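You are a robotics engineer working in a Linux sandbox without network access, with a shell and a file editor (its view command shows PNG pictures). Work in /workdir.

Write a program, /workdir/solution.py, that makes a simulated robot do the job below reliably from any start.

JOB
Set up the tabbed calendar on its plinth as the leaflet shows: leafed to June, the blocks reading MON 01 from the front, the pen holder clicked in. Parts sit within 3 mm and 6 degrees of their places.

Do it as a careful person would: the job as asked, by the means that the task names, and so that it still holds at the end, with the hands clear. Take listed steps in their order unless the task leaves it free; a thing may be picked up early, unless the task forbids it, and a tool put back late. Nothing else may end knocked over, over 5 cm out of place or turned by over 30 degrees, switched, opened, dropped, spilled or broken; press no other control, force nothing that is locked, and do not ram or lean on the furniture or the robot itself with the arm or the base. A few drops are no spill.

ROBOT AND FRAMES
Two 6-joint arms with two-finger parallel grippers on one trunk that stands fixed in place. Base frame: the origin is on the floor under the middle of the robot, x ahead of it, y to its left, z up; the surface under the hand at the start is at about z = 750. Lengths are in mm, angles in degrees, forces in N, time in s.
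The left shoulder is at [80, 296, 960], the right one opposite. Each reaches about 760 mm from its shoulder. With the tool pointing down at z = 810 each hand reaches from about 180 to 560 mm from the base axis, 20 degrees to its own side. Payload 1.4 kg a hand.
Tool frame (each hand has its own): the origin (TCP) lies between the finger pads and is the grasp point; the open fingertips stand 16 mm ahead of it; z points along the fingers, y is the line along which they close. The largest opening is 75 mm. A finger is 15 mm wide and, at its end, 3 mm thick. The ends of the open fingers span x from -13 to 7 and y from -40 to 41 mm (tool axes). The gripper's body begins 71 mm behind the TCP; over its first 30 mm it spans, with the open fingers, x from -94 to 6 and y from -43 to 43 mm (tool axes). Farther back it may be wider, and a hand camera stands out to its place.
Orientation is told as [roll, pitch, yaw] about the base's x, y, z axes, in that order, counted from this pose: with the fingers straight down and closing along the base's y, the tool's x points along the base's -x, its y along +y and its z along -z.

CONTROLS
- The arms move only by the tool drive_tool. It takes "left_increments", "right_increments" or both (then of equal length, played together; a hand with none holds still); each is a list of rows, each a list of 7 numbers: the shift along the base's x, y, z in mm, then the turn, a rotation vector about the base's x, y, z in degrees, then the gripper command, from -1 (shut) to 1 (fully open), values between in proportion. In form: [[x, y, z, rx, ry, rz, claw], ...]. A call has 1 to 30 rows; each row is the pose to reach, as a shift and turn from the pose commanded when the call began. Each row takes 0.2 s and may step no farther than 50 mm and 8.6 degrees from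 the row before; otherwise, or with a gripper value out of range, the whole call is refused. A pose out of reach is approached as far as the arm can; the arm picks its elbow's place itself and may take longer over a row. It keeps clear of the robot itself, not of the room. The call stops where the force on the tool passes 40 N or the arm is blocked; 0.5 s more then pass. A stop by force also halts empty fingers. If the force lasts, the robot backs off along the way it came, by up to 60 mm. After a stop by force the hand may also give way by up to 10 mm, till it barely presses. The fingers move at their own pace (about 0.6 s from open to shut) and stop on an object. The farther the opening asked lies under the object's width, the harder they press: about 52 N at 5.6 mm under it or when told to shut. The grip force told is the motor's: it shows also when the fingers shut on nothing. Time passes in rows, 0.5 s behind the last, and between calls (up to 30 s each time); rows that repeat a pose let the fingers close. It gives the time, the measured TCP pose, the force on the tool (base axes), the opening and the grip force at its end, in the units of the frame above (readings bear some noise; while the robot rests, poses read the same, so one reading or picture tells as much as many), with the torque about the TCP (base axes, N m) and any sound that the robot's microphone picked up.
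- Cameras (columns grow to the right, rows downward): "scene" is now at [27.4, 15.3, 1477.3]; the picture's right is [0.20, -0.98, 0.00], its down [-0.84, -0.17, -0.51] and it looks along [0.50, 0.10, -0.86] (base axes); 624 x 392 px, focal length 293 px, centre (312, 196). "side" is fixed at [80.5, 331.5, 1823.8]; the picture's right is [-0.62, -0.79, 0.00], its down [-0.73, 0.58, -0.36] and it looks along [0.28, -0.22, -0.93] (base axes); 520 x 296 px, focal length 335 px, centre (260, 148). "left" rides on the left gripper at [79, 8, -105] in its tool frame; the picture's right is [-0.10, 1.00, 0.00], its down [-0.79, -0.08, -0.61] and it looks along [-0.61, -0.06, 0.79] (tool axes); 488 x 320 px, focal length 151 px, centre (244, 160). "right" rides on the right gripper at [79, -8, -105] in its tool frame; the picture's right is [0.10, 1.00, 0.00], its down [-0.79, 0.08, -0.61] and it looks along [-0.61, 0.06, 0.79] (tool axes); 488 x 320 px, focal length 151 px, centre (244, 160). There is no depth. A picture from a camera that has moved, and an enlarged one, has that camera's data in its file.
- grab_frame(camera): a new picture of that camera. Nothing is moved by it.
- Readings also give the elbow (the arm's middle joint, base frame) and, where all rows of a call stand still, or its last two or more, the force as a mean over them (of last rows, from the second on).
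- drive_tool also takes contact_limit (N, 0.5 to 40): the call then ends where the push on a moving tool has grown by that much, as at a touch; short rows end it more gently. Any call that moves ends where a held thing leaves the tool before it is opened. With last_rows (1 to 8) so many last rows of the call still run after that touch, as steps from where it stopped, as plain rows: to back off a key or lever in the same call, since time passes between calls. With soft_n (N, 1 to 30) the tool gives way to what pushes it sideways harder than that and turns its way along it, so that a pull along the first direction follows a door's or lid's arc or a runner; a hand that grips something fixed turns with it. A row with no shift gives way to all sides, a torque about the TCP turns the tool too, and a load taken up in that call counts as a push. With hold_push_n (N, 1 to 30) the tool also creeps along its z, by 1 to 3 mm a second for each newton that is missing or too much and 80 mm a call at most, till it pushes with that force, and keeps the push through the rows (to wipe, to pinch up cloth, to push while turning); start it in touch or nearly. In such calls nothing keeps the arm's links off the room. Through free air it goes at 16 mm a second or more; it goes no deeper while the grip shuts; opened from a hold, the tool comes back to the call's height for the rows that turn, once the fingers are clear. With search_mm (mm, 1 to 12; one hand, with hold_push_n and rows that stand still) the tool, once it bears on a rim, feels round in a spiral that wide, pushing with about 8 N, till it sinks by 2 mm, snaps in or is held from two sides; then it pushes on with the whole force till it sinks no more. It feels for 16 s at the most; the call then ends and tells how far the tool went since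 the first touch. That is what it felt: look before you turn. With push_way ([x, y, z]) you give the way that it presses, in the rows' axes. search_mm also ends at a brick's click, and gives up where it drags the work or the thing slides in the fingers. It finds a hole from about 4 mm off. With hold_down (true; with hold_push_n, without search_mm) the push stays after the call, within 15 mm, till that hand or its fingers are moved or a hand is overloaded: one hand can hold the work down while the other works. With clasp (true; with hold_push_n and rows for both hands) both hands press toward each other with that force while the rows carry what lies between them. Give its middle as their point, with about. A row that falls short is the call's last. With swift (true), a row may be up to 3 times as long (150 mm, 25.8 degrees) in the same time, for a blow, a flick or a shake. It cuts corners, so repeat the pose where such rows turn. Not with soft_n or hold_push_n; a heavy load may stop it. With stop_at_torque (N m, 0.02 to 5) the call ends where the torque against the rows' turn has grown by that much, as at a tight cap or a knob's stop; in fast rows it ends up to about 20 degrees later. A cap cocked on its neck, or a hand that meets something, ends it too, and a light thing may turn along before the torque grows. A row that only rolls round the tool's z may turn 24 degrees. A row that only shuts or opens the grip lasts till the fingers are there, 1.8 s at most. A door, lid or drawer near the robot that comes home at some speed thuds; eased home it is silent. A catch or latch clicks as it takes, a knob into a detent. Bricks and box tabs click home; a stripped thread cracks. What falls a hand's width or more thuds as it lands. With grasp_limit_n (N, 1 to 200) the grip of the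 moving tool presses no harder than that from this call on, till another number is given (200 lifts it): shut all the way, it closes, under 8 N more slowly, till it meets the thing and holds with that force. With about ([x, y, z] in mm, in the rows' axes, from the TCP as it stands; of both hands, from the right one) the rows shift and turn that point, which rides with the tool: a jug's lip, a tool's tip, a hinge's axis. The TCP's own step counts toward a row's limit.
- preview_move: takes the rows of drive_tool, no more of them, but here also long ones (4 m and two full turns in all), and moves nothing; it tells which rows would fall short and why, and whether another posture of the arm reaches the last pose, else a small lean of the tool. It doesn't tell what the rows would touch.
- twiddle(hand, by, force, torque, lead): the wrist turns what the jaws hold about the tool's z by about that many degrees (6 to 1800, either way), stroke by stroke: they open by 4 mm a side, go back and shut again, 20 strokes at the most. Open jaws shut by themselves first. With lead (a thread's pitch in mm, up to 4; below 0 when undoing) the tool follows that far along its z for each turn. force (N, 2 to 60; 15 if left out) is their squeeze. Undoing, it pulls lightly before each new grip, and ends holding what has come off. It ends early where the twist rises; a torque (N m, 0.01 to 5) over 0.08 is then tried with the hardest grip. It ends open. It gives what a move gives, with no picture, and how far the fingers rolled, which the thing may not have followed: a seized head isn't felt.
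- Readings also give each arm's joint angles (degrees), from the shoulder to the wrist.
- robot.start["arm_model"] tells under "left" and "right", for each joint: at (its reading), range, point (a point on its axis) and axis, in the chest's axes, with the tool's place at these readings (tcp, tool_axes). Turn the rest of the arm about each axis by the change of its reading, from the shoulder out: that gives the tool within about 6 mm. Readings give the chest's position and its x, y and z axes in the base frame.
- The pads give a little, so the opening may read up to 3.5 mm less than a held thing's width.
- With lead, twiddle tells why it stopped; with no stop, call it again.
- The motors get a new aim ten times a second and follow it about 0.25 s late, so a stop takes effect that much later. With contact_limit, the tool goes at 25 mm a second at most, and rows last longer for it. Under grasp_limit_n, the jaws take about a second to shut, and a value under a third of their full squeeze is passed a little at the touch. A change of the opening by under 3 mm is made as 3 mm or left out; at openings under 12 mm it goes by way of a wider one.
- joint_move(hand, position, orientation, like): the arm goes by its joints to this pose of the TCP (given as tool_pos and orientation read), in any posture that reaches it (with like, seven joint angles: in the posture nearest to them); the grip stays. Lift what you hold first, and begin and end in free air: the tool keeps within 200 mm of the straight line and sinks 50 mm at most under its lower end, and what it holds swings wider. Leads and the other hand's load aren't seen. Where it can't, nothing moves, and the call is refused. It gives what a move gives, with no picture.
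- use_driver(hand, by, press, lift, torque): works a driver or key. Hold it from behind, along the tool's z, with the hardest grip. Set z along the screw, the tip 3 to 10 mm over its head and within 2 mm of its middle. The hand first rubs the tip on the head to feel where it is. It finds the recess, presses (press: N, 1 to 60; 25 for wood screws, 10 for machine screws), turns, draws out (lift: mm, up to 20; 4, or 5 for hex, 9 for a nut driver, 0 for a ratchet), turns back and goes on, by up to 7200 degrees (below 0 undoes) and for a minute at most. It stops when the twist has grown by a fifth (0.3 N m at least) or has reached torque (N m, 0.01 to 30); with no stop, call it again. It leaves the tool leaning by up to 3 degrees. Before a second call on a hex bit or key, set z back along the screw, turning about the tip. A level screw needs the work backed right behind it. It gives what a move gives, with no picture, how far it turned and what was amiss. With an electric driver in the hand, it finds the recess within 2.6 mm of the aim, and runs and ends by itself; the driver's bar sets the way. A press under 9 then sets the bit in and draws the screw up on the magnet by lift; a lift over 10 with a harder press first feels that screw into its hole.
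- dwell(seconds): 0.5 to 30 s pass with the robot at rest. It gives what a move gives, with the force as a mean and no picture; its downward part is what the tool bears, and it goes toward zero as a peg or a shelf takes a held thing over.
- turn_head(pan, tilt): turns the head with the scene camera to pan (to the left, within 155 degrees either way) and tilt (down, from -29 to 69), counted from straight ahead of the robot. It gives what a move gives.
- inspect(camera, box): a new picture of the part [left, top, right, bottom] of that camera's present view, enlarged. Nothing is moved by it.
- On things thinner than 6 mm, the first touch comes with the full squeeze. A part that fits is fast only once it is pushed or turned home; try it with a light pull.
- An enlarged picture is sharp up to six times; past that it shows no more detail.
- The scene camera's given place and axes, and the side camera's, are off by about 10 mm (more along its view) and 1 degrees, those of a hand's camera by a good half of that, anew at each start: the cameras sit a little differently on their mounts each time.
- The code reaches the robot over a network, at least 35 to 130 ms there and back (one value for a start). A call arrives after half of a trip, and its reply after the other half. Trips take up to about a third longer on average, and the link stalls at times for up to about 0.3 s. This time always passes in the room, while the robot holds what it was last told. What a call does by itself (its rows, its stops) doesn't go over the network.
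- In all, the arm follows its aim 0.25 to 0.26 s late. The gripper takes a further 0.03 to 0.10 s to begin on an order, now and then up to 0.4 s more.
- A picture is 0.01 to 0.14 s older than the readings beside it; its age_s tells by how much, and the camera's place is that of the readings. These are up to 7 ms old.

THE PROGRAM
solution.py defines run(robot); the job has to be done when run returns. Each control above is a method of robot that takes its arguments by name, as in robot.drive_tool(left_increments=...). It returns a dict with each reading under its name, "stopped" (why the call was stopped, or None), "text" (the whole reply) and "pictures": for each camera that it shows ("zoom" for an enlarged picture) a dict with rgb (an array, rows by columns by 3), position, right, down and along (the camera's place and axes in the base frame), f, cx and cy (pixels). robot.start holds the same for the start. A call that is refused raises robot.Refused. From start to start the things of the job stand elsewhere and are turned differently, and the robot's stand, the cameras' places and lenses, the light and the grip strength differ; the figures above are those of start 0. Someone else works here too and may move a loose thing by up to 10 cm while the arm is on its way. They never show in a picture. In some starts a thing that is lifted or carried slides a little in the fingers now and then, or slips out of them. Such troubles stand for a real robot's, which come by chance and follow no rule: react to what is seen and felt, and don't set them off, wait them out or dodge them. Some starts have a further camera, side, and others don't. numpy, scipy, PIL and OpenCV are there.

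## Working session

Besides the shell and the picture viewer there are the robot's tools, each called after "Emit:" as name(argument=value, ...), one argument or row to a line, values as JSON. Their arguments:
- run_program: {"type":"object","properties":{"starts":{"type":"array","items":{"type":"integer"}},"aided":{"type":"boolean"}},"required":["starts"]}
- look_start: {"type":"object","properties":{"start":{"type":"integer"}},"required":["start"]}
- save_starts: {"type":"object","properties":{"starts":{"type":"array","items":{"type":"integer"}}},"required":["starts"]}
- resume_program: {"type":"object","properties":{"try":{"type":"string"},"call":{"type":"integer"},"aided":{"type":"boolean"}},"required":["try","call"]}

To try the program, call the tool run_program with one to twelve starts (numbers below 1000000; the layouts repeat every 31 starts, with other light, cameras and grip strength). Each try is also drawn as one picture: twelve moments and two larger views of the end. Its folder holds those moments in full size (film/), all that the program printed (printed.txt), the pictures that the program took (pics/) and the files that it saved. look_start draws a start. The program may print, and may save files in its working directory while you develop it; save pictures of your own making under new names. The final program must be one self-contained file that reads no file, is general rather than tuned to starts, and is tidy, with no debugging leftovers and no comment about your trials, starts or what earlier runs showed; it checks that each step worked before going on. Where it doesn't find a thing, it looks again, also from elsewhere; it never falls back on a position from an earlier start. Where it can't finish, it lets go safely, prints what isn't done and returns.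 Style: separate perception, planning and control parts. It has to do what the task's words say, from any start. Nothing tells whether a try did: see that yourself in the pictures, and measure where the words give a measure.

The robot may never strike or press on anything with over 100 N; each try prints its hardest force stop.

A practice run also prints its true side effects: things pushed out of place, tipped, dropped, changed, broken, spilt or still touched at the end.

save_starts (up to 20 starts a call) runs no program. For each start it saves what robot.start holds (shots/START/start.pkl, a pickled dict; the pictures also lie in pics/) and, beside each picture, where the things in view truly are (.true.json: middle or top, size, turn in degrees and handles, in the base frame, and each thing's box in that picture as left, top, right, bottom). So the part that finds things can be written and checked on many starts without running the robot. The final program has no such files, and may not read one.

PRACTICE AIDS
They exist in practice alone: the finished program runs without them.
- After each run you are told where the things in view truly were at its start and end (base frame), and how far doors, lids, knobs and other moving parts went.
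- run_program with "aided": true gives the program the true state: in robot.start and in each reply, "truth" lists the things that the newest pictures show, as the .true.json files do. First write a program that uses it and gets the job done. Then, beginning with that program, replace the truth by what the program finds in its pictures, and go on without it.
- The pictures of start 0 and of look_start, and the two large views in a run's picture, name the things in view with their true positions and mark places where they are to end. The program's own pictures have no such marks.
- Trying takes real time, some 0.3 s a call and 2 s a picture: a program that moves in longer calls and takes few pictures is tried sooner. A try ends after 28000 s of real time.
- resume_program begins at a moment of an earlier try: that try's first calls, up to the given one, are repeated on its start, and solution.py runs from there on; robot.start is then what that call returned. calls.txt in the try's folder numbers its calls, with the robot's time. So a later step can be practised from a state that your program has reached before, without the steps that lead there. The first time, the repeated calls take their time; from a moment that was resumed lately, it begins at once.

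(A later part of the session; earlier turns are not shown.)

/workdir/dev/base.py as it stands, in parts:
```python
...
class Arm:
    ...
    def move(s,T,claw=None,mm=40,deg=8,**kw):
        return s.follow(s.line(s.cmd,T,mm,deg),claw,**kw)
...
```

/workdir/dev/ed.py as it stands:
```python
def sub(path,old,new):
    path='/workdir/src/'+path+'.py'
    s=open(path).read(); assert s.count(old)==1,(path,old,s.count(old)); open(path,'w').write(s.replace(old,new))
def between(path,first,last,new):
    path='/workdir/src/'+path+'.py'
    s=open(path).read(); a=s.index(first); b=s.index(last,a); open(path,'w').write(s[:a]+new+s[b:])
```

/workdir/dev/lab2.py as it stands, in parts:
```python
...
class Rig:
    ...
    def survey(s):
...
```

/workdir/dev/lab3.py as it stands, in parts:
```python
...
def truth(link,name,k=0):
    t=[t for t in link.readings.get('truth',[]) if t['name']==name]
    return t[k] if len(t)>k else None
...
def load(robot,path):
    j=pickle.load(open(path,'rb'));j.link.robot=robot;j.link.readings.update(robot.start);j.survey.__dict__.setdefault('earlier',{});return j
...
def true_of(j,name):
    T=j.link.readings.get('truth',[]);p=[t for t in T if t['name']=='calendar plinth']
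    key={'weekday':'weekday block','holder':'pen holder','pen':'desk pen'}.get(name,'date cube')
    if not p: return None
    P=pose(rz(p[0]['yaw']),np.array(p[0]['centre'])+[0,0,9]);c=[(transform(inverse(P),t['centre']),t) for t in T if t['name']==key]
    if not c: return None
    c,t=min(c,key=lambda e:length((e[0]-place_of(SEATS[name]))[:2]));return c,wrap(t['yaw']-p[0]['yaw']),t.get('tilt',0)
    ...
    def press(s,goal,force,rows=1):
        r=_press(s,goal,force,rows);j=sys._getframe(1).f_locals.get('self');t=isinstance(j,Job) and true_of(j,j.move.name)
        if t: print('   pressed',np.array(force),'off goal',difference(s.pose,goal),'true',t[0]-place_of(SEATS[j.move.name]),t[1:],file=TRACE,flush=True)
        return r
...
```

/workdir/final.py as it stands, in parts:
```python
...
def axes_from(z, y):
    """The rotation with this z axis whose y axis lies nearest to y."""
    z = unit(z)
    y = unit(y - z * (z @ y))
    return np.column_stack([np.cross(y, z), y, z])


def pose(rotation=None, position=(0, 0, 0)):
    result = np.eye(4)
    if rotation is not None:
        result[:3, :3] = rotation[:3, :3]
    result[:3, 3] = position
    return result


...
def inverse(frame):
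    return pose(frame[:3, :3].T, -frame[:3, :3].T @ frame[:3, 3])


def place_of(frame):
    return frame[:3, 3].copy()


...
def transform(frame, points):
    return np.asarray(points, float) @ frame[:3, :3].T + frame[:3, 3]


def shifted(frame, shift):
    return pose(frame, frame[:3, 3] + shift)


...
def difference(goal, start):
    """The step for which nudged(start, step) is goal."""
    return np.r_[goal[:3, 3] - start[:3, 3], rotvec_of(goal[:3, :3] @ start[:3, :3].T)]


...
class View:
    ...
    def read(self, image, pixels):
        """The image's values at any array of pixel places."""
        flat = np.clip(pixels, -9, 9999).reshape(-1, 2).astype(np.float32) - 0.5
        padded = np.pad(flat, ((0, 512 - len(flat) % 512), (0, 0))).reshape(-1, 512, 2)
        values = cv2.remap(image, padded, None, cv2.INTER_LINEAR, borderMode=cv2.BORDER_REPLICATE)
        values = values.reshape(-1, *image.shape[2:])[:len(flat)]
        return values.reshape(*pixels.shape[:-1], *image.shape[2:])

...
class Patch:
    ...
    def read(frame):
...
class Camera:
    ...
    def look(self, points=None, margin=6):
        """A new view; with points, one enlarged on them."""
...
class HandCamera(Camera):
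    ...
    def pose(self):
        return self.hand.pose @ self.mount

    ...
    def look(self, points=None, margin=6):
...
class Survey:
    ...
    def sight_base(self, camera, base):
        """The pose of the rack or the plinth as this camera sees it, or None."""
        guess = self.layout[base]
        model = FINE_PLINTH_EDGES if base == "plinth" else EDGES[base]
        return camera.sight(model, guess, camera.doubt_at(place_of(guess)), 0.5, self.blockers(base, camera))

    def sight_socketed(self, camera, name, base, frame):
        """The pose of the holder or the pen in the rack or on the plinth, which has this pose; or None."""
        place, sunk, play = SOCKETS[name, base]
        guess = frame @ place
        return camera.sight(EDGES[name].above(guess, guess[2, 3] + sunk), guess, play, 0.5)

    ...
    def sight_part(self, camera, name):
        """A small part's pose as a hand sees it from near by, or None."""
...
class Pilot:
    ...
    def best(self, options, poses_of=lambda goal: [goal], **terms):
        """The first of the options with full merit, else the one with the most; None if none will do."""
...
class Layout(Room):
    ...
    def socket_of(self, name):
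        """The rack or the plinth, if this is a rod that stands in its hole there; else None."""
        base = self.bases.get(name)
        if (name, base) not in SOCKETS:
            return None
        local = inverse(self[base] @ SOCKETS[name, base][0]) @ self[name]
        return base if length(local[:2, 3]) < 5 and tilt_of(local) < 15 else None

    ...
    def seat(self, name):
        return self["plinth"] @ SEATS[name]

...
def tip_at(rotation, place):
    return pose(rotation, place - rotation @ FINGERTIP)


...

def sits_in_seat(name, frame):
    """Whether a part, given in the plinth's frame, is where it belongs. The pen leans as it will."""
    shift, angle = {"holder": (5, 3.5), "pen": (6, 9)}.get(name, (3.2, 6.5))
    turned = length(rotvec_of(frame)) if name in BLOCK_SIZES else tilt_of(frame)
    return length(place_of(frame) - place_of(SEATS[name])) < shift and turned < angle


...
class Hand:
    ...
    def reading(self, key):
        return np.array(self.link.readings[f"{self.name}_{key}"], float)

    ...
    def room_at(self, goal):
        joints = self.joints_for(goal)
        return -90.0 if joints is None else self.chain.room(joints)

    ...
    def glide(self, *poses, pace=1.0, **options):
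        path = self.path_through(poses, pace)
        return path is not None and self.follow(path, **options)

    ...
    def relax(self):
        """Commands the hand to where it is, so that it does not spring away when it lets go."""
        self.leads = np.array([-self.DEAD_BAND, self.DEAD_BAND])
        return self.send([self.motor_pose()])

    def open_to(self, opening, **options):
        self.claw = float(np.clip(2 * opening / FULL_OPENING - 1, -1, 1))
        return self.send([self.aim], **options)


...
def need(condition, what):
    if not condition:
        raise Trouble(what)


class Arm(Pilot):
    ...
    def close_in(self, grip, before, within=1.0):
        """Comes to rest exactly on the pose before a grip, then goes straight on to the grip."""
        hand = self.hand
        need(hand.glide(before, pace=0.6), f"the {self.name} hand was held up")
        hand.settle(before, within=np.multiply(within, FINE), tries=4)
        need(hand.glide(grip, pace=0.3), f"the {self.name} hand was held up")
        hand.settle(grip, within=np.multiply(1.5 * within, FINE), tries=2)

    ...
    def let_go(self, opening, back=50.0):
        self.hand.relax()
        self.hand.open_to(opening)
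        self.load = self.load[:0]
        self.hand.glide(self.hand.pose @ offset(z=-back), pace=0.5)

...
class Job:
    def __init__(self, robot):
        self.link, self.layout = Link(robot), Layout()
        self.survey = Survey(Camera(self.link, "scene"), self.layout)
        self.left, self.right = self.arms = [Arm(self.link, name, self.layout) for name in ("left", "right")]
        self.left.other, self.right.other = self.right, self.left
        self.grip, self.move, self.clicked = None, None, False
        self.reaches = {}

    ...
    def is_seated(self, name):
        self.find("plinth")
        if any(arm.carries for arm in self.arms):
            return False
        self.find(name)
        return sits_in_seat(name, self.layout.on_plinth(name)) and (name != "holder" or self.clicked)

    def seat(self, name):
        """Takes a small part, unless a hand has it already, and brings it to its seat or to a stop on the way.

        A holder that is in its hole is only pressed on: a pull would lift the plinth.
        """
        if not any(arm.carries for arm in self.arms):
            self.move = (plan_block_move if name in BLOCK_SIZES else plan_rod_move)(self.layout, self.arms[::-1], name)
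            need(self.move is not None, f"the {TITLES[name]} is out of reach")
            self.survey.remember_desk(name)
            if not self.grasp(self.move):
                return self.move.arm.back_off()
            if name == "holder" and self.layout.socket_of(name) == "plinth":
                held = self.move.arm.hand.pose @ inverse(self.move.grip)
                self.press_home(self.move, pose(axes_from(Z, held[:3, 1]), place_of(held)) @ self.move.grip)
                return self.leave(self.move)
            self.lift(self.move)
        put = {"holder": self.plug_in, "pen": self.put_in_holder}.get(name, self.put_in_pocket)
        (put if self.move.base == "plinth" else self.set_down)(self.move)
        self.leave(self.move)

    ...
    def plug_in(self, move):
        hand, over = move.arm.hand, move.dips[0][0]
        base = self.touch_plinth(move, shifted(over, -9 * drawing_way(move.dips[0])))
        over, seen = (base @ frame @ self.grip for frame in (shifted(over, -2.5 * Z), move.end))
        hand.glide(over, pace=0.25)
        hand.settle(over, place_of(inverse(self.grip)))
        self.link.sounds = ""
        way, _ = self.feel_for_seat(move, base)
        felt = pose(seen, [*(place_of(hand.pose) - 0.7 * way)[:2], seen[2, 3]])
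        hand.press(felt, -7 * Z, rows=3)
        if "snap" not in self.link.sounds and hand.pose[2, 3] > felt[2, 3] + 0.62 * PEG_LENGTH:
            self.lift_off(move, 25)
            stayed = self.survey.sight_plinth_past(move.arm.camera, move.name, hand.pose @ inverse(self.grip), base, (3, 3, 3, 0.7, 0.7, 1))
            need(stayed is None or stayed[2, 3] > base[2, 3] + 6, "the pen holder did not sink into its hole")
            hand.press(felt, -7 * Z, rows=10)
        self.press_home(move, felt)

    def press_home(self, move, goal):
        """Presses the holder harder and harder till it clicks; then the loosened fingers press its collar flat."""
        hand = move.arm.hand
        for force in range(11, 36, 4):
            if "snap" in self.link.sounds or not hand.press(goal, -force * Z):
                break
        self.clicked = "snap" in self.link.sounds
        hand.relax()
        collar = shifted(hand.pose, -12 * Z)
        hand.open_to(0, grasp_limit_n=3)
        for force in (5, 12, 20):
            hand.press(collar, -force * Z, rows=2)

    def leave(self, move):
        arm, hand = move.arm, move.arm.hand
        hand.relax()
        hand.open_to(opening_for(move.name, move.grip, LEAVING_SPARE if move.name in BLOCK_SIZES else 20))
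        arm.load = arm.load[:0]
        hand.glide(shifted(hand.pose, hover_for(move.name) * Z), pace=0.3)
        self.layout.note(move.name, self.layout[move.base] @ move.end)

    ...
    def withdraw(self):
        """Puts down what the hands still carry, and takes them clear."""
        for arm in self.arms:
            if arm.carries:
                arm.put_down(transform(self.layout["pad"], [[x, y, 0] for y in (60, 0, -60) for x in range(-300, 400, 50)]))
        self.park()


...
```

Emit:
resume_program(
  try="079_start29",
  call=361,
  aided=true,
)

```text
start 29: the program ran to its end; ended at 527 s after 80 calls; force stops 0; side effects: none; picture: runs/084_start29/film.png
truly, at the start (base frame, mm): calendar plinth middle [500.0, 207.0, 764.0], turned -92.0 degrees; date cube middle [400.0, -236.0, 770.0], turned 130.0 degrees; tabbed calendar middle [480.0, 469.0, 794.0], turned -89.0 degrees; weekday block middle [431.0, -138.0, 770.0], turned -165.0 degrees; date cube middle [667.0, -214.0, 768.0], turned 174.0 degrees; desk pen middle [592.0, -160.0, 827.0], turned -89.0 degrees; pen holder middle [592.0, -102.0, 807.0], turned -89.0 degrees; pen middle [450.0, -555.0, 755.0], turned 5.0 degrees; pen middle [490.0, -510.0, 755.0], turned -10.0 degrees; desk pad middle [488.0, 169.0, 752.0], turned -89.0 degrees; highlighter middle [470.0, -605.0, 759.0], turned -4.0 degrees; back board middle [469.0, 469.0, 792.0], turned to -0.0 degrees (shut 0.0, open 28.0); tabbed january leaf middle [489.0, 467.0, 798.0], turned to -0.0 degrees (shut 0.0, open 329.0); tabbed march leaf middle [489.0, 467.0, 798.0], turned to -0.0 degrees (shut 0.0, open 329.0); pad of post slips middle [420.0, -750.0, 754.0], turned -86.0 degrees; tabbed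 may leaf middle [490.0, 467.0, 797.0], turned to -0.0 degrees (shut 0.0, open 329.0)
truly, at the end (base frame, mm): calendar plinth middle [512.0, 135.0, 764.0], turned -89.0 degrees; date cube middle [449.0, 156.0, 782.0], turned -89.0 degrees; tabbed calendar middle [523.0, 151.0, 855.0], turned -89.0 degrees; weekday block middle [448.0, 214.0, 782.0], turned -89.0 degrees; date cube middle [450.0, 116.0, 782.0], turned -89.0 degrees; desk pen middle [591.0, -161.0, 827.0], turned -87.0 degrees; pen holder middle [462.0, -1.0, 791.0], turned -89.0 degrees; tabbed july leaf middle [523.0, 150.0, 865.0], turned to -0.0 degrees (shut 0.0, open 329.0); tabbed september leaf middle [523.0, 150.0, 865.0], turned to -0.0 degrees (shut 0.0, open 329.0); tabbed november leaf middle [524.0, 150.0, 865.0], turned to -0.0 degrees (shut 0.0, open 329.0); tabbed june leaf middle [522.0, 153.0, 865.0], turned to -0.0 degrees (shut 0.0, open 329.0); tabbed august leaf middle [523.0, 153.0, 865.0], turned to -0.0 degrees (shut 0.0, open 329.0); tabbed october leaf middle [523.0, 153.0, 865.0], turned to -0.0 degrees (shut 0.0, open 329.0); tabbed december leaf middle [524.0, 153.0, 865.0], turned to -0.0 degrees (shut 0.0, open 329.0); tabbed january leaf middle [560.0, 150.0, 864.0], turned to 329.2 degrees (shut 0.0, open 329.0); tabbed march leaf middle [560.0, 150.0, 864.0], turned to 329.2 degrees (shut 0.0, open 329.0)
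truly, parts that move: back board turns from 0 (shut) to 28 (open) degrees: -0 at the start, -0 to 28 on the way, 28 at the end; tabbed january leaf turns from 0 (shut) to 329 (open) degrees: -0 at the start, -0 to 329.2 on the way, 329.2 at the end; tabbed march leaf turns from 0 (shut) to 329 (open) degrees: -0 at the start, -0 to 329.2 on the way, 329.2 at the end; tabbed may leaf turns from 0 (shut) to 329 (open) degrees: -0 at the start, -0 to 329.2 on the way, 329.2 at the end; tabbed july leaf turns from 0 (shut) to 329 (open) degrees: -0 at the start, -0 to -0 on the way, -0 at the end; tabbed september leaf turns from 0 (shut) to 329 (open) degrees: -0 at the start, -0 to -0 on the way, -0 at the end; tabbed november leaf turns from 0 (shut) to 329 (open) degrees: -0 at the start, -0 to -0 on the way, -0 at the end; tabbed june leaf turns from 0 (shut) to 329 (open) degrees: -0 at the start, -0 to -0 on the way, -0 at the end
watch True
snap [ 1. -1. 29.] 5 W False own False tip [ 0.3  1.1 12.2] [ 1.2 -0.9  2.5] 17.9 [512.0, 135.0] -89.0 snap
5 [ 1.  0. 29.] 4 W False own False tip [0.6 1.1 5.4] [ 0.1 -0.5  8.4] 18.9 [512.0, 135.0] -89.0 
12 [ 1.  0. 29.] 4 W False own False tip [-0.6 -1.1  3.5] [-0.5  0.2 15.1] 18.9 [512.0, 135.0] -89.0 
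20 [ 1.  0. 29.] 4 W False own False tip [ 3.5 -4.  -0.9] [ 1.  -1.5 23.3] 18.9 [512.0, 135.0] -89.0 
(3, 0) [ 1.  0. 29.] 3 W False own False tip [ 4.7 -3.8 -1.5] [-2.7 -0.4 22.6] 18.9 [512.0, 135.0] -89.0 
(3, 90) [ 1.  0. 29.] 3 W False own False tip [ 2.3 -0.8  1.3] [-0.4 -4.8 21.5] 18.9 [512.0, 135.0] -89.0 
(3, 180) [ 1.  0. 29.] 3 W False own False tip [-0.3  1.7  6.6] [ 2.1 -2.6  2.9] 19.0 [512.0, 135.0] -89.0 
(3, 270) [ 1.  0. 29.] 3 W False own False tip [-0.6  1.4  6.7] [ 2.1 -1.9  3. ] 18.9 [512.0, 135.0] -89.0 
(6, 0) [ 1.  0. 29.] 3 W False own False tip [ 6.7 -3.5 -1.7] [-5.1 -1.6 22.1] 18.9 [512.0, 135.0] -89.0 
(6, 90) [ 1.  0. 29.] 3 W False own False tip [2.5 0.9 1.8] [ 0.8 -5.8 21.7] 18.9 [512.0, 135.0] -89.0 
(6, 180) [ 1.  1. 29.] 3 W False own False tip [-0.7  1.4  6.7] [ 2.2 -2.1  1.2] 19.0 [512.0, 135.0] -89.0 
(6, 270) [ 1.  1. 29.] 3 W False own False tip [-0.6  1.4  6.9] [-0.5  1.4  2.2] 18.9 [512.0, 135.0] -89.0 
mid [ 1.  1. 28.] 2 W False own False tip [ 2.4 -3.  -0.3] [ 1.9 -2.3 23.4] 18.9 [512.0, 135.0] -89.0 
end [ 1.  1. 28.] 2 W False own False tip [-0.1  1.  48.7] [-0.9  1.6 -2.6] 38.0 [512.0, 135.0] -89.0
```

```bash
cd /workdir && ./tr 084_start29 378 425 | grep -v pressed | cut -c1-150; grep -v '^ \[' runs/084_start29/log.txt | head; grep '^ \[' runs/084_start29/log.txt | head -5; ls runs/084_start29/*.jpg | head -3
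```

```text
## touched true-believed [ 3.2  1.3 -1.1] shift [-7.2 -2.3  3.8] call 4
  HALT right right hand out of reach, approached as far as the arm can row 2 (row 2: the arm would meet the other arm; short by 13.0 mm and 2.0 degrees) [ 42.1  42.   93.9  14.5 111.1  32.5]
  HALT right right hand out of reach, approached as far as the arm can row 2 (row 2: the arm would meet the other arm; short by 15.0 mm and 3.0 degrees) [ 42.2  41.9  94.2  14.2 111.2  32.6]
  HALT right right hand out of reach, approached as far as the arm can row 2 (row 2: the arm would meet the other arm; short by 14.0 mm and 2.0 degrees) [ 42.2  41.8  94.3  14.1 111.3  32.6]
  HALT right right hand out of reach, approached as far as the arm can row 2 (row 2: the arm would meet the other arm; short by 26.0 mm and 5.0 degrees) [ 42.2  41.8  94.4  13.9 111.4  32.6]
 [1] sight_base 0.71 77 [10.5 -6.7 -5.4  0.4 -2.9  0.5] sp [1.3 1.  1.9]
 [2] sight_socketed_holder 0.31 18 [-0.  -0.4  0.6  4.9  1.3  0. ] sp [0.4 0.3 0.4]
 [3] sight_base 0.67 74 [10.1 -4.8 -4.8  0.2 -3.   0.3] sp [1.4 1.9 1.9]
 [4] sight_socketed_holder 0.17 10 [-0.2 -0.2 -0.1 -1.6 -0.3 -0. ] sp [0.4 0.3 0.4]
 [5] sight_base 0.67 72 [ 9.1 -6.6 -3.  -0.1 -3.5  0.1] sp [1.3 1.5 1.8]
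runs/084_start29/dbg_002_sight_socketed_holder.jpg
runs/084_start29/dbg_004_sight_socketed_holder.jpg
runs/084_start29/dbg_006_sight_socketed_holder.jpg
```

```bash
cd /workdir && cat > dev/flat.py <<'E'
from lab3 import *
def watcher(j,arm):
    P=j.layout['plinth']
    def tilt(cam):
        base=j.survey.sight_base(cam,'plinth');f=j.survey.sight_socketed(cam,'holder','plinth',base) if base is not None else None
        return f is not None and difference(inverse(base)@f,SEATS['holder'])[:5]
    def show(tag,own=False):
        r=own and tilt(arm.camera);j.survey.head.look();h=arm.hand;T=true_of(j,'holder')
        if T is None: arm.camera.look();T=true_of(j,'holder')
        p=truth(j.link,'calendar plinth');q=truth(j.link,'pen holder')
        print(tag,T and T[0]-place_of(SEATS['holder']),T and T[2],q and q['foot_top_z'],r,'tip',transform(inverse(P)@h.pose,FINGERTIP)-HOLE,P[:3,:3].T@h.reading('force'),h.opening,p and p['centre'][:2],p and p['yaw'],j.link.sounds,h.halted or '');j.link.sounds=''
    return show
E
cat > solution.py <<'E'
import sys; sys.path.insert(0,'/workdir/dev')
from flat import *
def run(robot):
    j=load(robot,'/workdir/runs/079_start29/state_385.pkl');a=j.right;h=a.hand;L=j.layout;P=L['plinth']
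    show=watcher(j,a)
    h.open_to(0)
    top=transform(L.seat('holder'),56*Z)
    goal=a.best([tip_at(rz(y)@TOOL_DOWN,top) for y in range(0,360,30)],ignore=('holder',))
    a.go(shifted(goal,35*Z));show('above',True);seen=j.survey.sight_part(a.camera,'holder');goal=shifted(goal,transform(seen,56*Z)-top)
    a.close_in(shifted(goal,3*Z),shifted(goal,12*Z))
    goal=shifted(goal,-4*Z)
    for f in (5,12,20,28): h.press(goal,-f*Z,rows=2);show(f)
    for amp in (3,6):
        for ang in range(0,360,90):
            h.press(goal,-24*Z+amp*P[:3,:3]@rz(ang)@X,rows=2);show((amp,ang))
    h.press(goal,-24*Z,rows=2);show('mid')
    h.press(goal,0*Z,rows=3);h.glide(shifted(h.pose,39*Z),pace=.3);show('end',True)
E
```

```text
(no output)
```

Emit:
resume_program(
  try="079_start29",
  call=385,
  aided=true,
)

```text
start 29: the program ran to its end; ended at 525 s after 43 calls; force stops 0; side effects: none; picture: runs/085_start29/film.png
truly, at the start (base frame, mm): calendar plinth middle [500.0, 207.0, 764.0], turned -92.0 degrees; date cube middle [400.0, -236.0, 770.0], turned 130.0 degrees; tabbed calendar middle [480.0, 469.0, 794.0], turned -89.0 degrees; weekday block middle [431.0, -138.0, 770.0], turned -165.0 degrees; date cube middle [667.0, -214.0, 768.0], turned 174.0 degrees; desk pen middle [592.0, -160.0, 827.0], turned -89.0 degrees; pen holder middle [592.0, -102.0, 807.0], turned -89.0 degrees; pen middle [450.0, -555.0, 755.0], turned 5.0 degrees; pen middle [490.0, -510.0, 755.0], turned -10.0 degrees; desk pad middle [488.0, 169.0, 752.0], turned -89.0 degrees; highlighter middle [470.0, -605.0, 759.0], turned -4.0 degrees; back board middle [469.0, 469.0, 792.0], turned to -0.0 degrees (shut 0.0, open 28.0); tabbed january leaf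 middle [489.0, 467.0, 798.0], turned to -0.0 degrees (shut 0.0, open 329.0); tabbed march leaf middle [489.0, 467.0, 798.0], turned to -0.0 degrees (shut 0.0, open 329.0); pad of post slips middle [420.0, -750.0, 754.0], turned -86.0 degrees; tabbed may leaf middle [490.0, 467.0, 797.0], turned to -0.0 degrees (shut 0.0, open 329.0)
truly, at the end (base frame, mm): calendar plinth middle [512.0, 135.0, 764.0], turned -89.0 degrees; date cube middle [449.0, 156.0, 782.0], turned -89.0 degrees; tabbed calendar middle [522.0, 151.0, 855.0], turned -89.0 degrees; weekday block middle [447.0, 214.0, 782.0], turned -89.0 degrees; date cube middle [450.0, 116.0, 782.0], turned -89.0 degrees; desk pen middle [591.0, -161.0, 827.0], turned -87.0 degrees; pen holder middle [462.0, 0.0, 791.0], turned -87.0 degrees; tabbed july leaf middle [522.0, 150.0, 865.0], turned to -0.0 degrees (shut 0.0, open 329.0); tabbed september leaf middle [523.0, 150.0, 865.0], turned to -0.0 degrees (shut 0.0, open 329.0); tabbed november leaf middle [524.0, 150.0, 865.0], turned to -0.0 degrees (shut 0.0, open 329.0); tabbed june leaf middle [522.0, 153.0, 865.0], turned to -0.0 degrees (shut 0.0, open 329.0); tabbed august leaf middle [523.0, 153.0, 865.0], turned to -0.0 degrees (shut 0.0, open 329.0); tabbed october leaf middle [523.0, 153.0, 865.0], turned to -0.0 degrees (shut 0.0, open 329.0); tabbed december leaf middle [524.0, 153.0, 865.0], turned to -0.0 degrees (shut 0.0, open 329.0); tabbed january leaf middle [559.0, 150.0, 864.0], turned to 329.2 degrees (shut 0.0, open 329.0); tabbed march leaf middle [560.0, 150.0, 864.0], turned to 329.2 degrees (shut 0.0, open 329.0)
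truly, parts that move: back board turns from 0 (shut) to 28 (open) degrees: -0 at the start, -0 to -0 on the way, -0 at the end; tabbed january leaf turns from 0 (shut) to 329 (open) degrees: -0 at the start, -0 to 329.2 on the way, 329.2 at the end; tabbed march leaf turns from 0 (shut) to 329 (open) degrees: -0 at the start, -0 to 329.2 on the way, 329.2 at the end; tabbed may leaf turns from 0 (shut) to 329 (open) degrees: -0 at the start, -0 to -0 on the way, -0 at the end; tabbed june leaf turns from 0 (shut) to 329 (open) degrees: -0 at the start, -0 to -0 on the way, -0 at the end; tabbed august leaf turns from 0 (shut) to 329 (open) degrees: -0 at the start, -0 to -0 on the way, -0 at the end; tabbed october leaf turns from 0 (shut) to 329 (open) degrees: -0 at the start, -0 to -0 on the way, -0 at the end; tabbed july leaf turns from 0 (shut) to 329 (open) degrees: -0 at the start, -0 to -0 on the way, -0 at the end
above [ 1.  0. 29.] 4 [763.0, 821.0] [ 1.3  0.3  0.5  1.8 -0.6] tip [-3.9  3.1 84.3] [ 5.3 -7.6 -1.2] 0.0 [512.0, 135.0] -89.0 snap 
5 [-0.   0.1 29. ] 4 [763.0, 821.0] False tip [ 4.1 -5.7 42. ] [-3.   4.2  9.5] 0.0 [512.0, 135.0] -89.0  
12 [-0.   0.1 29. ] 4 [763.0, 821.0] False tip [ 4.5 -6.8 40.4] [ 1.  -5.2 12. ] 0.0 [512.0, 135.0] -89.0  
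20 [-0.   0.1 29. ] 4 [763.0, 821.0] False tip [ 4.6 -6.8 39.1] [ 0.5 -1.2 19.7] 0.0 [512.0, 135.0] -89.0  
28 [-0.   0.1 29. ] 4 [763.0, 821.0] False tip [ 6.4 -9.4 33.1] [-1.7 -0.6 26.8] 0.0 [512.0, 135.0] -89.0  
(3, 0) [-0.   0.1 29. ] 4 [763.0, 821.0] False tip [ 8.  -9.1 36.3] [-1.6 -3.2 24.3] 0.0 [512.0, 135.0] -89.0  
(3, 90) [ 0.   2.1 28. ] 1 [763.0, 819.0] False tip [ 5.4  0.9 37.1] [ 1.6 -3.4 24. ] 0.0 [512.0, 135.0] -89.0  
(3, 180) [ 0.   1.1 28. ] 0 [763.0, 819.0] False tip [ 2.1 -3.9 35.9] [ 2.5  1.5 24.3] 0.0 [512.0, 135.0] -89.0  
(3, 270) [ 0.   1.1 28. ] 0 [763.0, 819.0] False tip [ 3.6 -6.4 35.6] [ 2.   0.4 22.7] 0.0 [512.0, 135.0] -89.0  
(6, 0) [ 0.   1.1 28. ] 0 [763.0, 819.0] False tip [ 8.8 -3.4 35. ] [-4.  -3.5 22.4] 0.0 [512.0, 135.0] -89.0  
(6, 90) [ 0.   1.1 28. ] 0 [763.0, 819.0] False tip [ 5.8  1.6 37.2] [-1.7 -2.  25.4] 0.0 [512.0, 135.0] -89.0  
(6, 180) [ 0.   1.1 28. ] 0 [763.0, 819.0] False tip [ 0.3 -2.4 37.4] [ 5.2 -0.7 24.4] 0.0 [512.0, 135.0] -89.0  
(6, 270) [ 0.   1.1 28. ] 0 [763.0, 819.0] False tip [ 3.5 -7.4 35.7] [ 0.3  5.7 23.3] 0.0 [512.0, 135.0] -89.0  
mid [ 0.   1.1 28. ] 0 [763.0, 819.0] False tip [ 5.3 -3.3 35.7] [ 0.9 -1.5 24.5] 0.0 [512.0, 135.0] -89.0  
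end [ 0.   1.1 28. ] 0 [763.0, 819.0] [ 0.8 -0.1  0.6 -2.9 -0.7] tip [ 2.5 -1.4 81.6] [ 1.2 -0.7 -2.3] 0.0 [512.0, 135.0] -89.0
```

```bash
cd /workdir && ./py - <<'E' 2>&1 | grep -v Deprec
import glob,re,numpy as np
H=[];Pn=[];S=[]
for d in sorted(glob.glob('runs/0[5-7]*')):
    try: L=open(d+'/log.txt').read()
    except: continue
    m=re.findall(r'hold\[([^\]]*)\] \S+/(\d+)',L);p=re.findall(r' pen\[([^\]]*)\] \S+/(\d+)',L)
    if m and p:
        h=np.array(m[-1][0].split(),float);pp=np.array(p[-1][0].split(),float)
        H.append([*h,int(m[0][1]),int(m[-1][1]),*pp,int(p[-1][1])])
    try:
        for l in open(d+'/trace.txt'):
            if l.rstrip().endswith('snap'): S.append(float(re.search(r'F \[.*, (\S+)\]',l).group(1)))
    except: pass
H=np.array(H);k=H[:,4]==0
print(len(H),k.sum(),H[k,:3].mean(0),H[k,:3].std(0))
import collections
print(collections.Counter(map(tuple,H[:,3:5].astype(int).tolist())))
e=H[k,5:8]-H[k,:3].mean(0);print(np.sort(np.linalg.norm(e[:,:2],axis=1)).round(1),e.mean(0))
print(np.sort(S).round())
E
```

```text
30 16 [0.49375 0.20625 0.     ] [0.47627297 0.55053241 0.        ]
Counter({(0, 0): 13, (1, 1): 9, (2, 2): 2, (1, 0): 2, (2, 0): 1, (0, 2): 1, (2, 1): 1, (4, 2): 1})
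[0.5 0.5 0.6 0.9 1.3 1.5 1.5 1.6 1.6 1.8 1.8 2.1 2.4 2.5 2.6 2.8] [0.43125 0.18125 0.     ]
[11. 11. 12. 12. 12. 12. 12. 13. 13. 13. 13. 13. 13. 13. 14. 14. 15. 15.
 15. 15. 16. 16. 16. 16. 16. 17. 17. 17. 17. 17. 18. 31.]
```

```bash
cd /workdir && sed -n '/^class Pilot/,$p' src/room.py; grep -n "HOLE" src/*.py | cut -c1-160
```

```text
class Pilot:
    """Plans one arm's moves so that it, and what it holds, keep clear of the room and the other arm."""

    def __init__(self, hand, camera, room):
        self.hand, self.camera, self.room = hand, camera, room
        self.other = None
        self.load = np.zeros((0, 4))
        self.chance = np.random.default_rng(0)

    def tool_balls(self, opening):
        eye = place_of(self.camera.mount)
        finger = FINGER_BALLS + [0, opening / 2, 0, 0]
        return np.r_[self.load, finger, finger * [1, -1, 1, 1], PALM_BALLS,
                     rod_balls([-15, 0, -125], eye, 9, 8), [[*eye, 19]] * 3]

    def arm_balls(self, joints):
        """The tool's pose, and balls that cover the arm down to its wrist."""
        tool, points, axes = self.hand.chain.links(joints + self.hand.offsets[:6])
        elbow, wrist, heel = points[2], points[3], transform(tool, [-44, 0, -166])
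        outward = unit(points[4] - heel)
        balls = np.r_[rod_balls(points[1], elbow, 45, 5), rod_balls(elbow, wrist, 44, 7),
                      rod_balls(wrist, wrist + 70 * outward, 36, 3), rod_balls(heel, heel + 72 * outward, 34, 4)]
        shift = self.hand.offsets[6:]
        return shifted(tool, shift), balls + [*shift, 0]

    def gaps(self, joints, opening=None, ignore=()):
        tool, arm = self.arm_balls(joints)
        fingers = self.tool_balls(self.hand.opening if opening is None else opening)
        balls = np.r_[moved_balls(tool, fingers), arm[5:]]
        gaps = self.room.gaps(balls, ignore)
        gaps.update(TRUNK.gaps(moved_balls(self.hand.chain.forward(joints) @ inverse(tool), balls)))
        gaps["upper arm"] = gap_between(arm[:5], balls[:len(fingers)]) - 8
        if "other arm" not in ignore:
            gaps["other arm"] = gap_between(self.other.balls(), balls[::-3]) - 10
        return gaps

    def balls(self):
        """A rough cover of the whole arm as it stands."""
        tool, arm = self.arm_balls(self.hand.joints)
        return np.r_[arm, moved_balls(tool, self.tool_balls(self.hand.opening)[::-4])]

    def clearance(self, joints, opening=None, ignore=()):
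        return min(self.gaps(joints, opening, ignore).values())

    def merit(self, poses, opening=None, ignore=(), spare=12.0, gap=15.0):
        """How well the arm can take these poses: 1 with all the joint range and room asked for, under 0 if not."""
        joints, worst = None, 1.0
        for goal in poses:
            joints = self.hand.joints_for(goal, joints)
            if joints is None:
                return -9.0
            worst = min(worst, (self.hand.chain.room(joints) - 3) / spare,
                        (self.clearance(joints, opening, ignore) - 2) / gap)
            if worst < 0:
                break
        return worst

    def best(self, options, poses_of=lambda goal: [goal], **terms):
        """The first of the options with full merit, else the one with the most; None if none will do."""
        chosen, most = None, 0.0
        for option in options:
            merit = self.merit(poses_of(option), **terms)
            if merit > most:
                chosen, most = option, merit
            if most >= 1:
                break
        return chosen

    def viewpoint(self, target, eyes):
        """A free pose with the camera at one of these places, and the target just clear of the fingers."""
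        options = []
        for eye in eyes:
            cameras = [pose(axes_from(target - eye, 0.01 * X - Z) @ rz(roll) @ rx(-26), eye) for roll in range(0, 360, 15)]
            options += sorted((camera @ inverse(self.camera.mount) for camera in cameras), key=self.hand.room_at)[:-7:-1]
        return self.best(options, spare=15, gap=28)

    def stretch_is_clear(self, start, end, needs, ignore):
        """Whether a straight joint move keeps a gap that grows from what is needed at its ends."""
        count = int(np.abs(end - start).max() / 3) + 2
        for share in sorted(np.linspace(0, 1, count + 1)[1:-1], key=lambda each: abs(each - 0.5)):
            need = min(needs[0] + 2 * share * count, needs[1] + 2 * (1 - share) * count, 22)
            if self.clearance(start + (end - start) * share, ignore=ignore) < need:
                return False
        return True

    def route(self, goal, ignore=()):
        """Joint angles to pass through on a free way to this pose, or None."""
        start = self.hand.joints
        end = self.hand.joints_for(goal, start)
        if end is None:
            return None
        first, last = (min(self.clearance(joints, ignore=ignore), 22) - 4 for joints in (start, end))
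        if self.stretch_is_clear(start, end, (first, last), ignore):
            return [end]
        for stops in self.detours(start, end):
            knots, needs = [start, *stops, end], [first] + [22] * len(stops) + [last]
            if all(self.clearance(stop, ignore=ignore) > 22 for stop in stops) \
                    and all(self.stretch_is_clear(*knots[k:k + 2], needs[k:k + 2], ignore) for k in range(len(stops) + 1)):
                return knots[1:]
        return None

    def detours(self, start, end):
        """Lists of stops between two postures, the shorter ways first."""
        chain = self.hand.chain
        for size in np.linspace(0.2, 1.2, 11):
            for count in (1, 2) * 12:
                stops = []
                for share in [self.chance.uniform(0.1, 1)] if count == 1 else [0.1, self.chance.uniform(0.85, 1)]:
                    joints = start + (end - start) * share
                    tool = chain.forward(joints)
                    away = size * (self.chance.normal([-50, 0, 140], 60) - 60 * tool[:3, 2])
                    stops.append(chain.within_range(chain.solve(shifted(tool, away), joints)[0], 6))
                yield stops

    def go(self, goal, pace=1.0, ignore=()):
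        """Takes the hand to this pose through free air. Tells whether it got there."""
        stops = None if goal is None else self.route(goal, ignore)
        return stops is not None and self.hand.follow(self.hand.path_over(stops, pace))
src/parts.py:16:HOLE = np.array([134.1, -53.4, 0])
src/parts.py:52:         "holder": offset(*HOLE - PEG_LENGTH * Z), "pen": offset(*HOLE + 6 * Z)}
src/parts.py:110:    return edges.add(Edges().ring(-0.8, 5.5, DARKER, count=10), offset(*HOLE))
```

```bash
cd /workdir && cp -r src backup/src_1130 && ./py - <<'E'
from ed import *
sub('parts','HOLE = np.array([134.1, -53.4, 0])','HOLE = np.array([134.6, -53.3, 0])')
sub('plans','''def sits_in_seat(name, frame):''','''def mouth_of(holder):
    """Where the shut fingertips come to rest on top of the holder."""
    return transform(holder, 52 * Z)


def plan_bedding(layout, arms):
    """An arm and its pose for bearing down on the holder, or None."""
    mouth = mouth_of(layout["holder"])
    for tilt, arm in itertools.product((0, -10, -20), arms):
        goal = arm.best((tip_at(rz(yaw) @ ry(tilt) @ TOOL_DOWN, mouth) for yaw in sorted(range(-180, 180, 30), key=abs)),
                        lambda each: [each, shifted(each, 40 * Z)], opening=0, ignore=("holder",), spare=18)
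        if goal is not None and arm.hand.room_at(goal) > 14:
            return arm, goal
    return None


# Down, harder and harder; twice round, the second time more gently; and off again.
BEDDING_FORCES = [-12 * Z, -20 * Z, *(rz(angle) @ X * (5.5 if angle < 360 else 3) - 26 * Z for angle in range(0, 720, 80)), -26 * Z, -12 * Z, 0 * Z]


def sits_in_seat(name, frame):''')
sub('job','''self.grip, self.move, self.clicked = None, None, False
''','''self.grip, self.move, self.clicked, self.bedded = None, None, False, False
''')
sub('job','''(name != "holder" or self.clicked)''','''(name != "holder" or self.clicked and self.bedded)''')
sub('job','''        if not any(arm.carries for arm in self.arms):
            self.move = (plan_block''','''        if name == "holder" and self.layout.socket_of(name) == "plinth":
            return self.bed_holder()
        if not any(arm.carries for arm in self.arms):
            self.move = (plan_block''')
sub('job','''            if name == "holder" and self.layout.socket_of(name) == "plinth":
                held = self.move.arm.hand.pose @ inverse(self.move.grip)
                self.press_home(self.move, pose(axes_from(Z, held[:3, 1]), place_of(held)) @ self.move.grip)
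                return self.leave(self.move)
''','')
sub('job','''        self.press_home(move, felt)

    def press_home(self, move, goal):
        """Presses the holder harder and harder till it clicks; then the loosened fingers press its collar flat."""
        hand = move.arm.hand
        for force in range(11, 36, 4):
            if "snap" in self.link.sounds or not hand.press(goal, -force * Z):
                break
        self.clicked = "snap" in self.link.sounds
        hand.relax()
        collar = shifted(hand.pose, -12 * Z)
        hand.open_to(0, grasp_limit_n=3)
        for force in (5, 12, 20):
            hand.press(collar, -force * Z, rows=2)
''','''        for force in range(11, 24, 4):
            if "snap" in self.link.sounds or not hand.press(felt, -force * Z):
                break
        self.clicked = "snap" in self.link.sounds

    def bed_holder(self):
        """Bears down on the holder with shut fingers and rocks it, so that its collar comes to lie flat."""
        plan = plan_bedding(self.layout, self.arms[::-1])
        need(plan is not None, "the pen holder's top is out of reach")
        arm, goal = plan
        hand = arm.hand
        hand.open_to(0)
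        need(arm.go(shifted(goal, 40 * Z)), "there is no way to the pen holder")
        seen = self.survey.sight_part(arm.camera, "holder")
        need(seen is not None, "the plinth is not where it was")
        goal = shifted(goal, mouth_of(seen) - mouth_of(self.layout["holder"]))
        arm.close_in(shifted(goal, 8 * Z), shifted(goal, 16 * Z))
        hand.press(goal, -5 * Z, rows=3)
        need(hand.pose[2, 3] > goal[2, 3] - 7, "the fingers missed the pen holder's top")
        self.bedded = all(hand.press(goal, force, rows=2) for force in BEDDING_FORCES)
        self.clicked = "snap" in self.link.sounds
        arm.let_go(0, 40)
''')
E
cat > solution.py <<'E'
import sys; sys.path.insert(0,'/workdir/dev')
from flat import *
def run(robot):
    j=load(robot,'/workdir/runs/079_start29/state_330.pkl');j.bedded=False
    undone=j.do();j.withdraw();print(undone)
E
```

```text
(no output)
```

Emit:
resume_program(
  try="079_start29",
  call=330,
  aided=true,
)

```text
start 29: the program ran to its end; ended at 569 s after 146 calls; force stops 0; side effects: none; picture: runs/086_start29/film.png
truly, at the start (base frame, mm): calendar plinth middle [500.0, 207.0, 764.0], turned -92.0 degrees; date cube middle [400.0, -236.0, 770.0], turned 130.0 degrees; tabbed calendar middle [480.0, 469.0, 794.0], turned -89.0 degrees; weekday block middle [431.0, -138.0, 770.0], turned -165.0 degrees; date cube middle [667.0, -214.0, 768.0], turned 174.0 degrees; desk pen middle [592.0, -160.0, 827.0], turned -89.0 degrees; pen holder middle [592.0, -102.0, 807.0], turned -89.0 degrees; pen middle [450.0, -555.0, 755.0], turned 5.0 degrees; pen middle [490.0, -510.0, 755.0], turned -10.0 degrees; desk pad middle [488.0, 169.0, 752.0], turned -89.0 degrees; highlighter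 middle [470.0, -605.0, 759.0], turned -4.0 degrees; back board middle [469.0, 469.0, 792.0], turned to -0.0 degrees (shut 0.0, open 28.0); tabbed january leaf middle [489.0, 467.0, 798.0], turned to -0.0 degrees (shut 0.0, open 329.0); tabbed march leaf middle [489.0, 467.0, 798.0], turned to -0.0 degrees (shut 0.0, open 329.0); pad of post slips middle [420.0, -750.0, 754.0], turned -86.0 degrees; tabbed may leaf middle [490.0, 467.0, 797.0], turned to -0.0 degrees (shut 0.0, open 329.0)
truly, at the end (base frame, mm): calendar plinth middle [511.0, 135.0, 764.0], turned -89.0 degrees; date cube middle [448.0, 157.0, 782.0], turned -89.0 degrees; tabbed calendar middle [522.0, 151.0, 855.0], turned -89.0 degrees; weekday block middle [447.0, 214.0, 782.0], turned -89.0 degrees; date cube middle [449.0, 116.0, 782.0], turned -89.0 degrees; desk pen middle [461.0, 0.0, 846.0], turned -76.0 degrees; pen holder middle [460.0, 0.0, 791.0], turned -92.0 degrees; pen middle [450.0, -555.0, 755.0], turned 5.0 degrees; memo block middle [509.0, 469.0, 773.0], turned -90.0 degrees; pen middle [490.0, -510.0, 755.0], turned -10.0 degrees; highlighter middle [470.0, -605.0, 759.0], turned -4.0 degrees; pad of post slips middle [420.0, -750.0, 754.0], turned -86.0 degrees; tabbed june leaf middle [521.0, 153.0, 865.0], turned to -0.0 degrees (shut 0.0, open 329.0); tabbed august leaf middle [522.0, 153.0, 865.0], turned to -0.0 degrees (shut 0.0, open 329.0); tabbed october leaf middle [522.0, 153.0, 865.0], turned to -0.0 degrees (shut 0.0, open 329.0); tabbed december leaf middle [523.0, 153.0, 865.0], turned to -0.0 degrees (shut 0.0, open 329.0)
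truly, parts that move: back board turns from 0 (shut) to 28 (open) degrees: -0 at the start, -0 to 28 on the way, 28 at the end; tabbed january leaf turns from 0 (shut) to 329 (open) degrees: -0 at the start, -0 to 329.6 on the way, 329.2 at the end; tabbed march leaf turns from 0 (shut) to 329 (open) degrees: -0 at the start, -0 to 329.3 on the way, 329.2 at the end; tabbed may leaf turns from 0 (shut) to 329 (open) degrees: -0 at the start, -0 to 329.3 on the way, 329.2 at the end; tabbed february leaf turns from 0 (shut) to 329 (open) degrees: -0 at the start, -0 to 329.3 on the way, 329.2 at the end; tabbed april leaf turns from 0 (shut) to 329 (open) degrees: -0 at the start, -0 to 329.3 on the way, 329.2 at the end; tabbed june leaf turns from 0 (shut) to 329 (open) degrees: -0 at the start, -0 to -0 on the way, -0 at the end; tabbed august leaf turns from 0 (shut) to 329 (open) degrees: -0 at the start, -0 to -0 on the way, -0 at the end
[]
```

```bash
cd /workdir && ./sm 086 | tail -22 | cut -c1-200; grep -E "hold\[" runs/086_start29/log.txt | sed -E 's/.*(hold\[.*)/\1/' | uniq; ./tr 086_start29 385 430 | grep -v -E 'settled|pressed' | cut -c1-130
```

```text
== 086_start29
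calendar_stands True [1.2 0.1 -0. ] m5 call 4 t 431.4 cube[-0.4 -0.2 -0.3] 0/0 cale[1.8 -1. -0.8] 0/76 bloc[-0.5 -1.2 -0.3] 0/0 cube[-0.4 0.1 -0.3] 0/0
shows_june True [1.2 0. -0. ] m5 call 5 t 431.4 cube[-0.4 -0.2 -0.3] 0/0 cale[1.8 -1. -0.8] 0/76 bloc[-0.5 -1.2 -0.3] 0/0 cube[-0.4 0.1 -0.3] 0/0
calendar_is_centred True [1.2 0. -0. ] m5 call 6 t 431.4 cube[-0.4 -0.2 -0.3] 0/0 cale[1.8 -1. -0.8] 0/76 bloc[-0.5 -1.2 -0.3] 0/0 cube[-0.4 0.1 -0.3] 0/0
is_seated_weekday True [-0.4 -0. -0.2 1.2 -3. -1.2] call 8
is_seated_white True [-0.4 -0.5 0.3 0.5 0.7 -0.4] call 10
is_seated_red True [-0.5 -0.7 0.2 -0. 0.6 0. ] call 12
hover holder right true-believed [-1.1 7.7 -4.9] tilt 16 15 toolz [-0.2 0.5 -0.8] grip [0.3 0.3 -1.6 0. 0.7 0. ] call 39
touched true-believed [2.5 0.8 -0.7] shift [-7.4 -2.3 4.1] call 41
is_seated_holder False [-0.2 0.1 0.2 -0.5 0.6 -0. ] call 63
is_seated_holder True [-0. -0. 0.1 -0.6 -0.2 -0. ] call 93
hover pen right true-believed [-1. 1.2 -1.5] tilt 0 0 toolz [-0. 0.5 -0.9] grip [0.1 0.3 -3.7 -0.1 -0.6 0. ] call 118
is_seated_pen True [-0.1 1.4 0.3 -0.4 0.2 0. ] call 132
shows_june True [1.2 0.3 -0. ] m5 call 133 t 564.8 cube[-0.4 -0.2 -0.3] 0/0 cale[1.8 -0. -0.8] 0/76 bloc[-0.5 -0.2 -0.3] 0/0 cube[-0.4 0.1 -0.3] 0/0 pen[-0.5 1. 0. ] 13/1
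calendar_is_centred True [1.2 0.3 -0. ] m5 call 134 t 564.8 cube[-0.4 -0.2 -0.3] 0/0 cale[1.8 -0. -0.8] 0/76 bloc[-0.5 -0.2 -0.3] 0/0 cube[-0.4 0.1 -0.3] 0/0 pen[-0.5 1. 
is_seated_weekday True [-0.3 0.3 -0.2 1.4 -2.9 -1.3] call 136
is_seated_white True [-0.3 -0.4 0.4 0.6 0.6 -0.4] call 138
is_seated_red True [-0.3 -0.3 0.4 0. 0.9 0.4] call 140
is_seated_holder True [-0. 0.1 0.1 0.2 -0.2 -0. ] call 143
is_seated_pen True [-0.1 1.4 0.3 -0.5 0.2 0. ] call 146
END cube[-0.4 -0.2 -0.3] 0/0 cale[1.8 -0. -0.8] 0/76 bloc[-0.5 -0.2 -0.3] 0/0 cube[-0.4 0.1 -0.3] 0/0 pen[-0.5 1. 0. ] 13/1 hold[-0.5 -0. 0. ] -3/0
hold[-0.5 -0.   1. ] 0/1
hold[-0.5 -0.   0. ] -3/0
```

```bash
cd /workdir && ./rs
```

```text
(no output)
```

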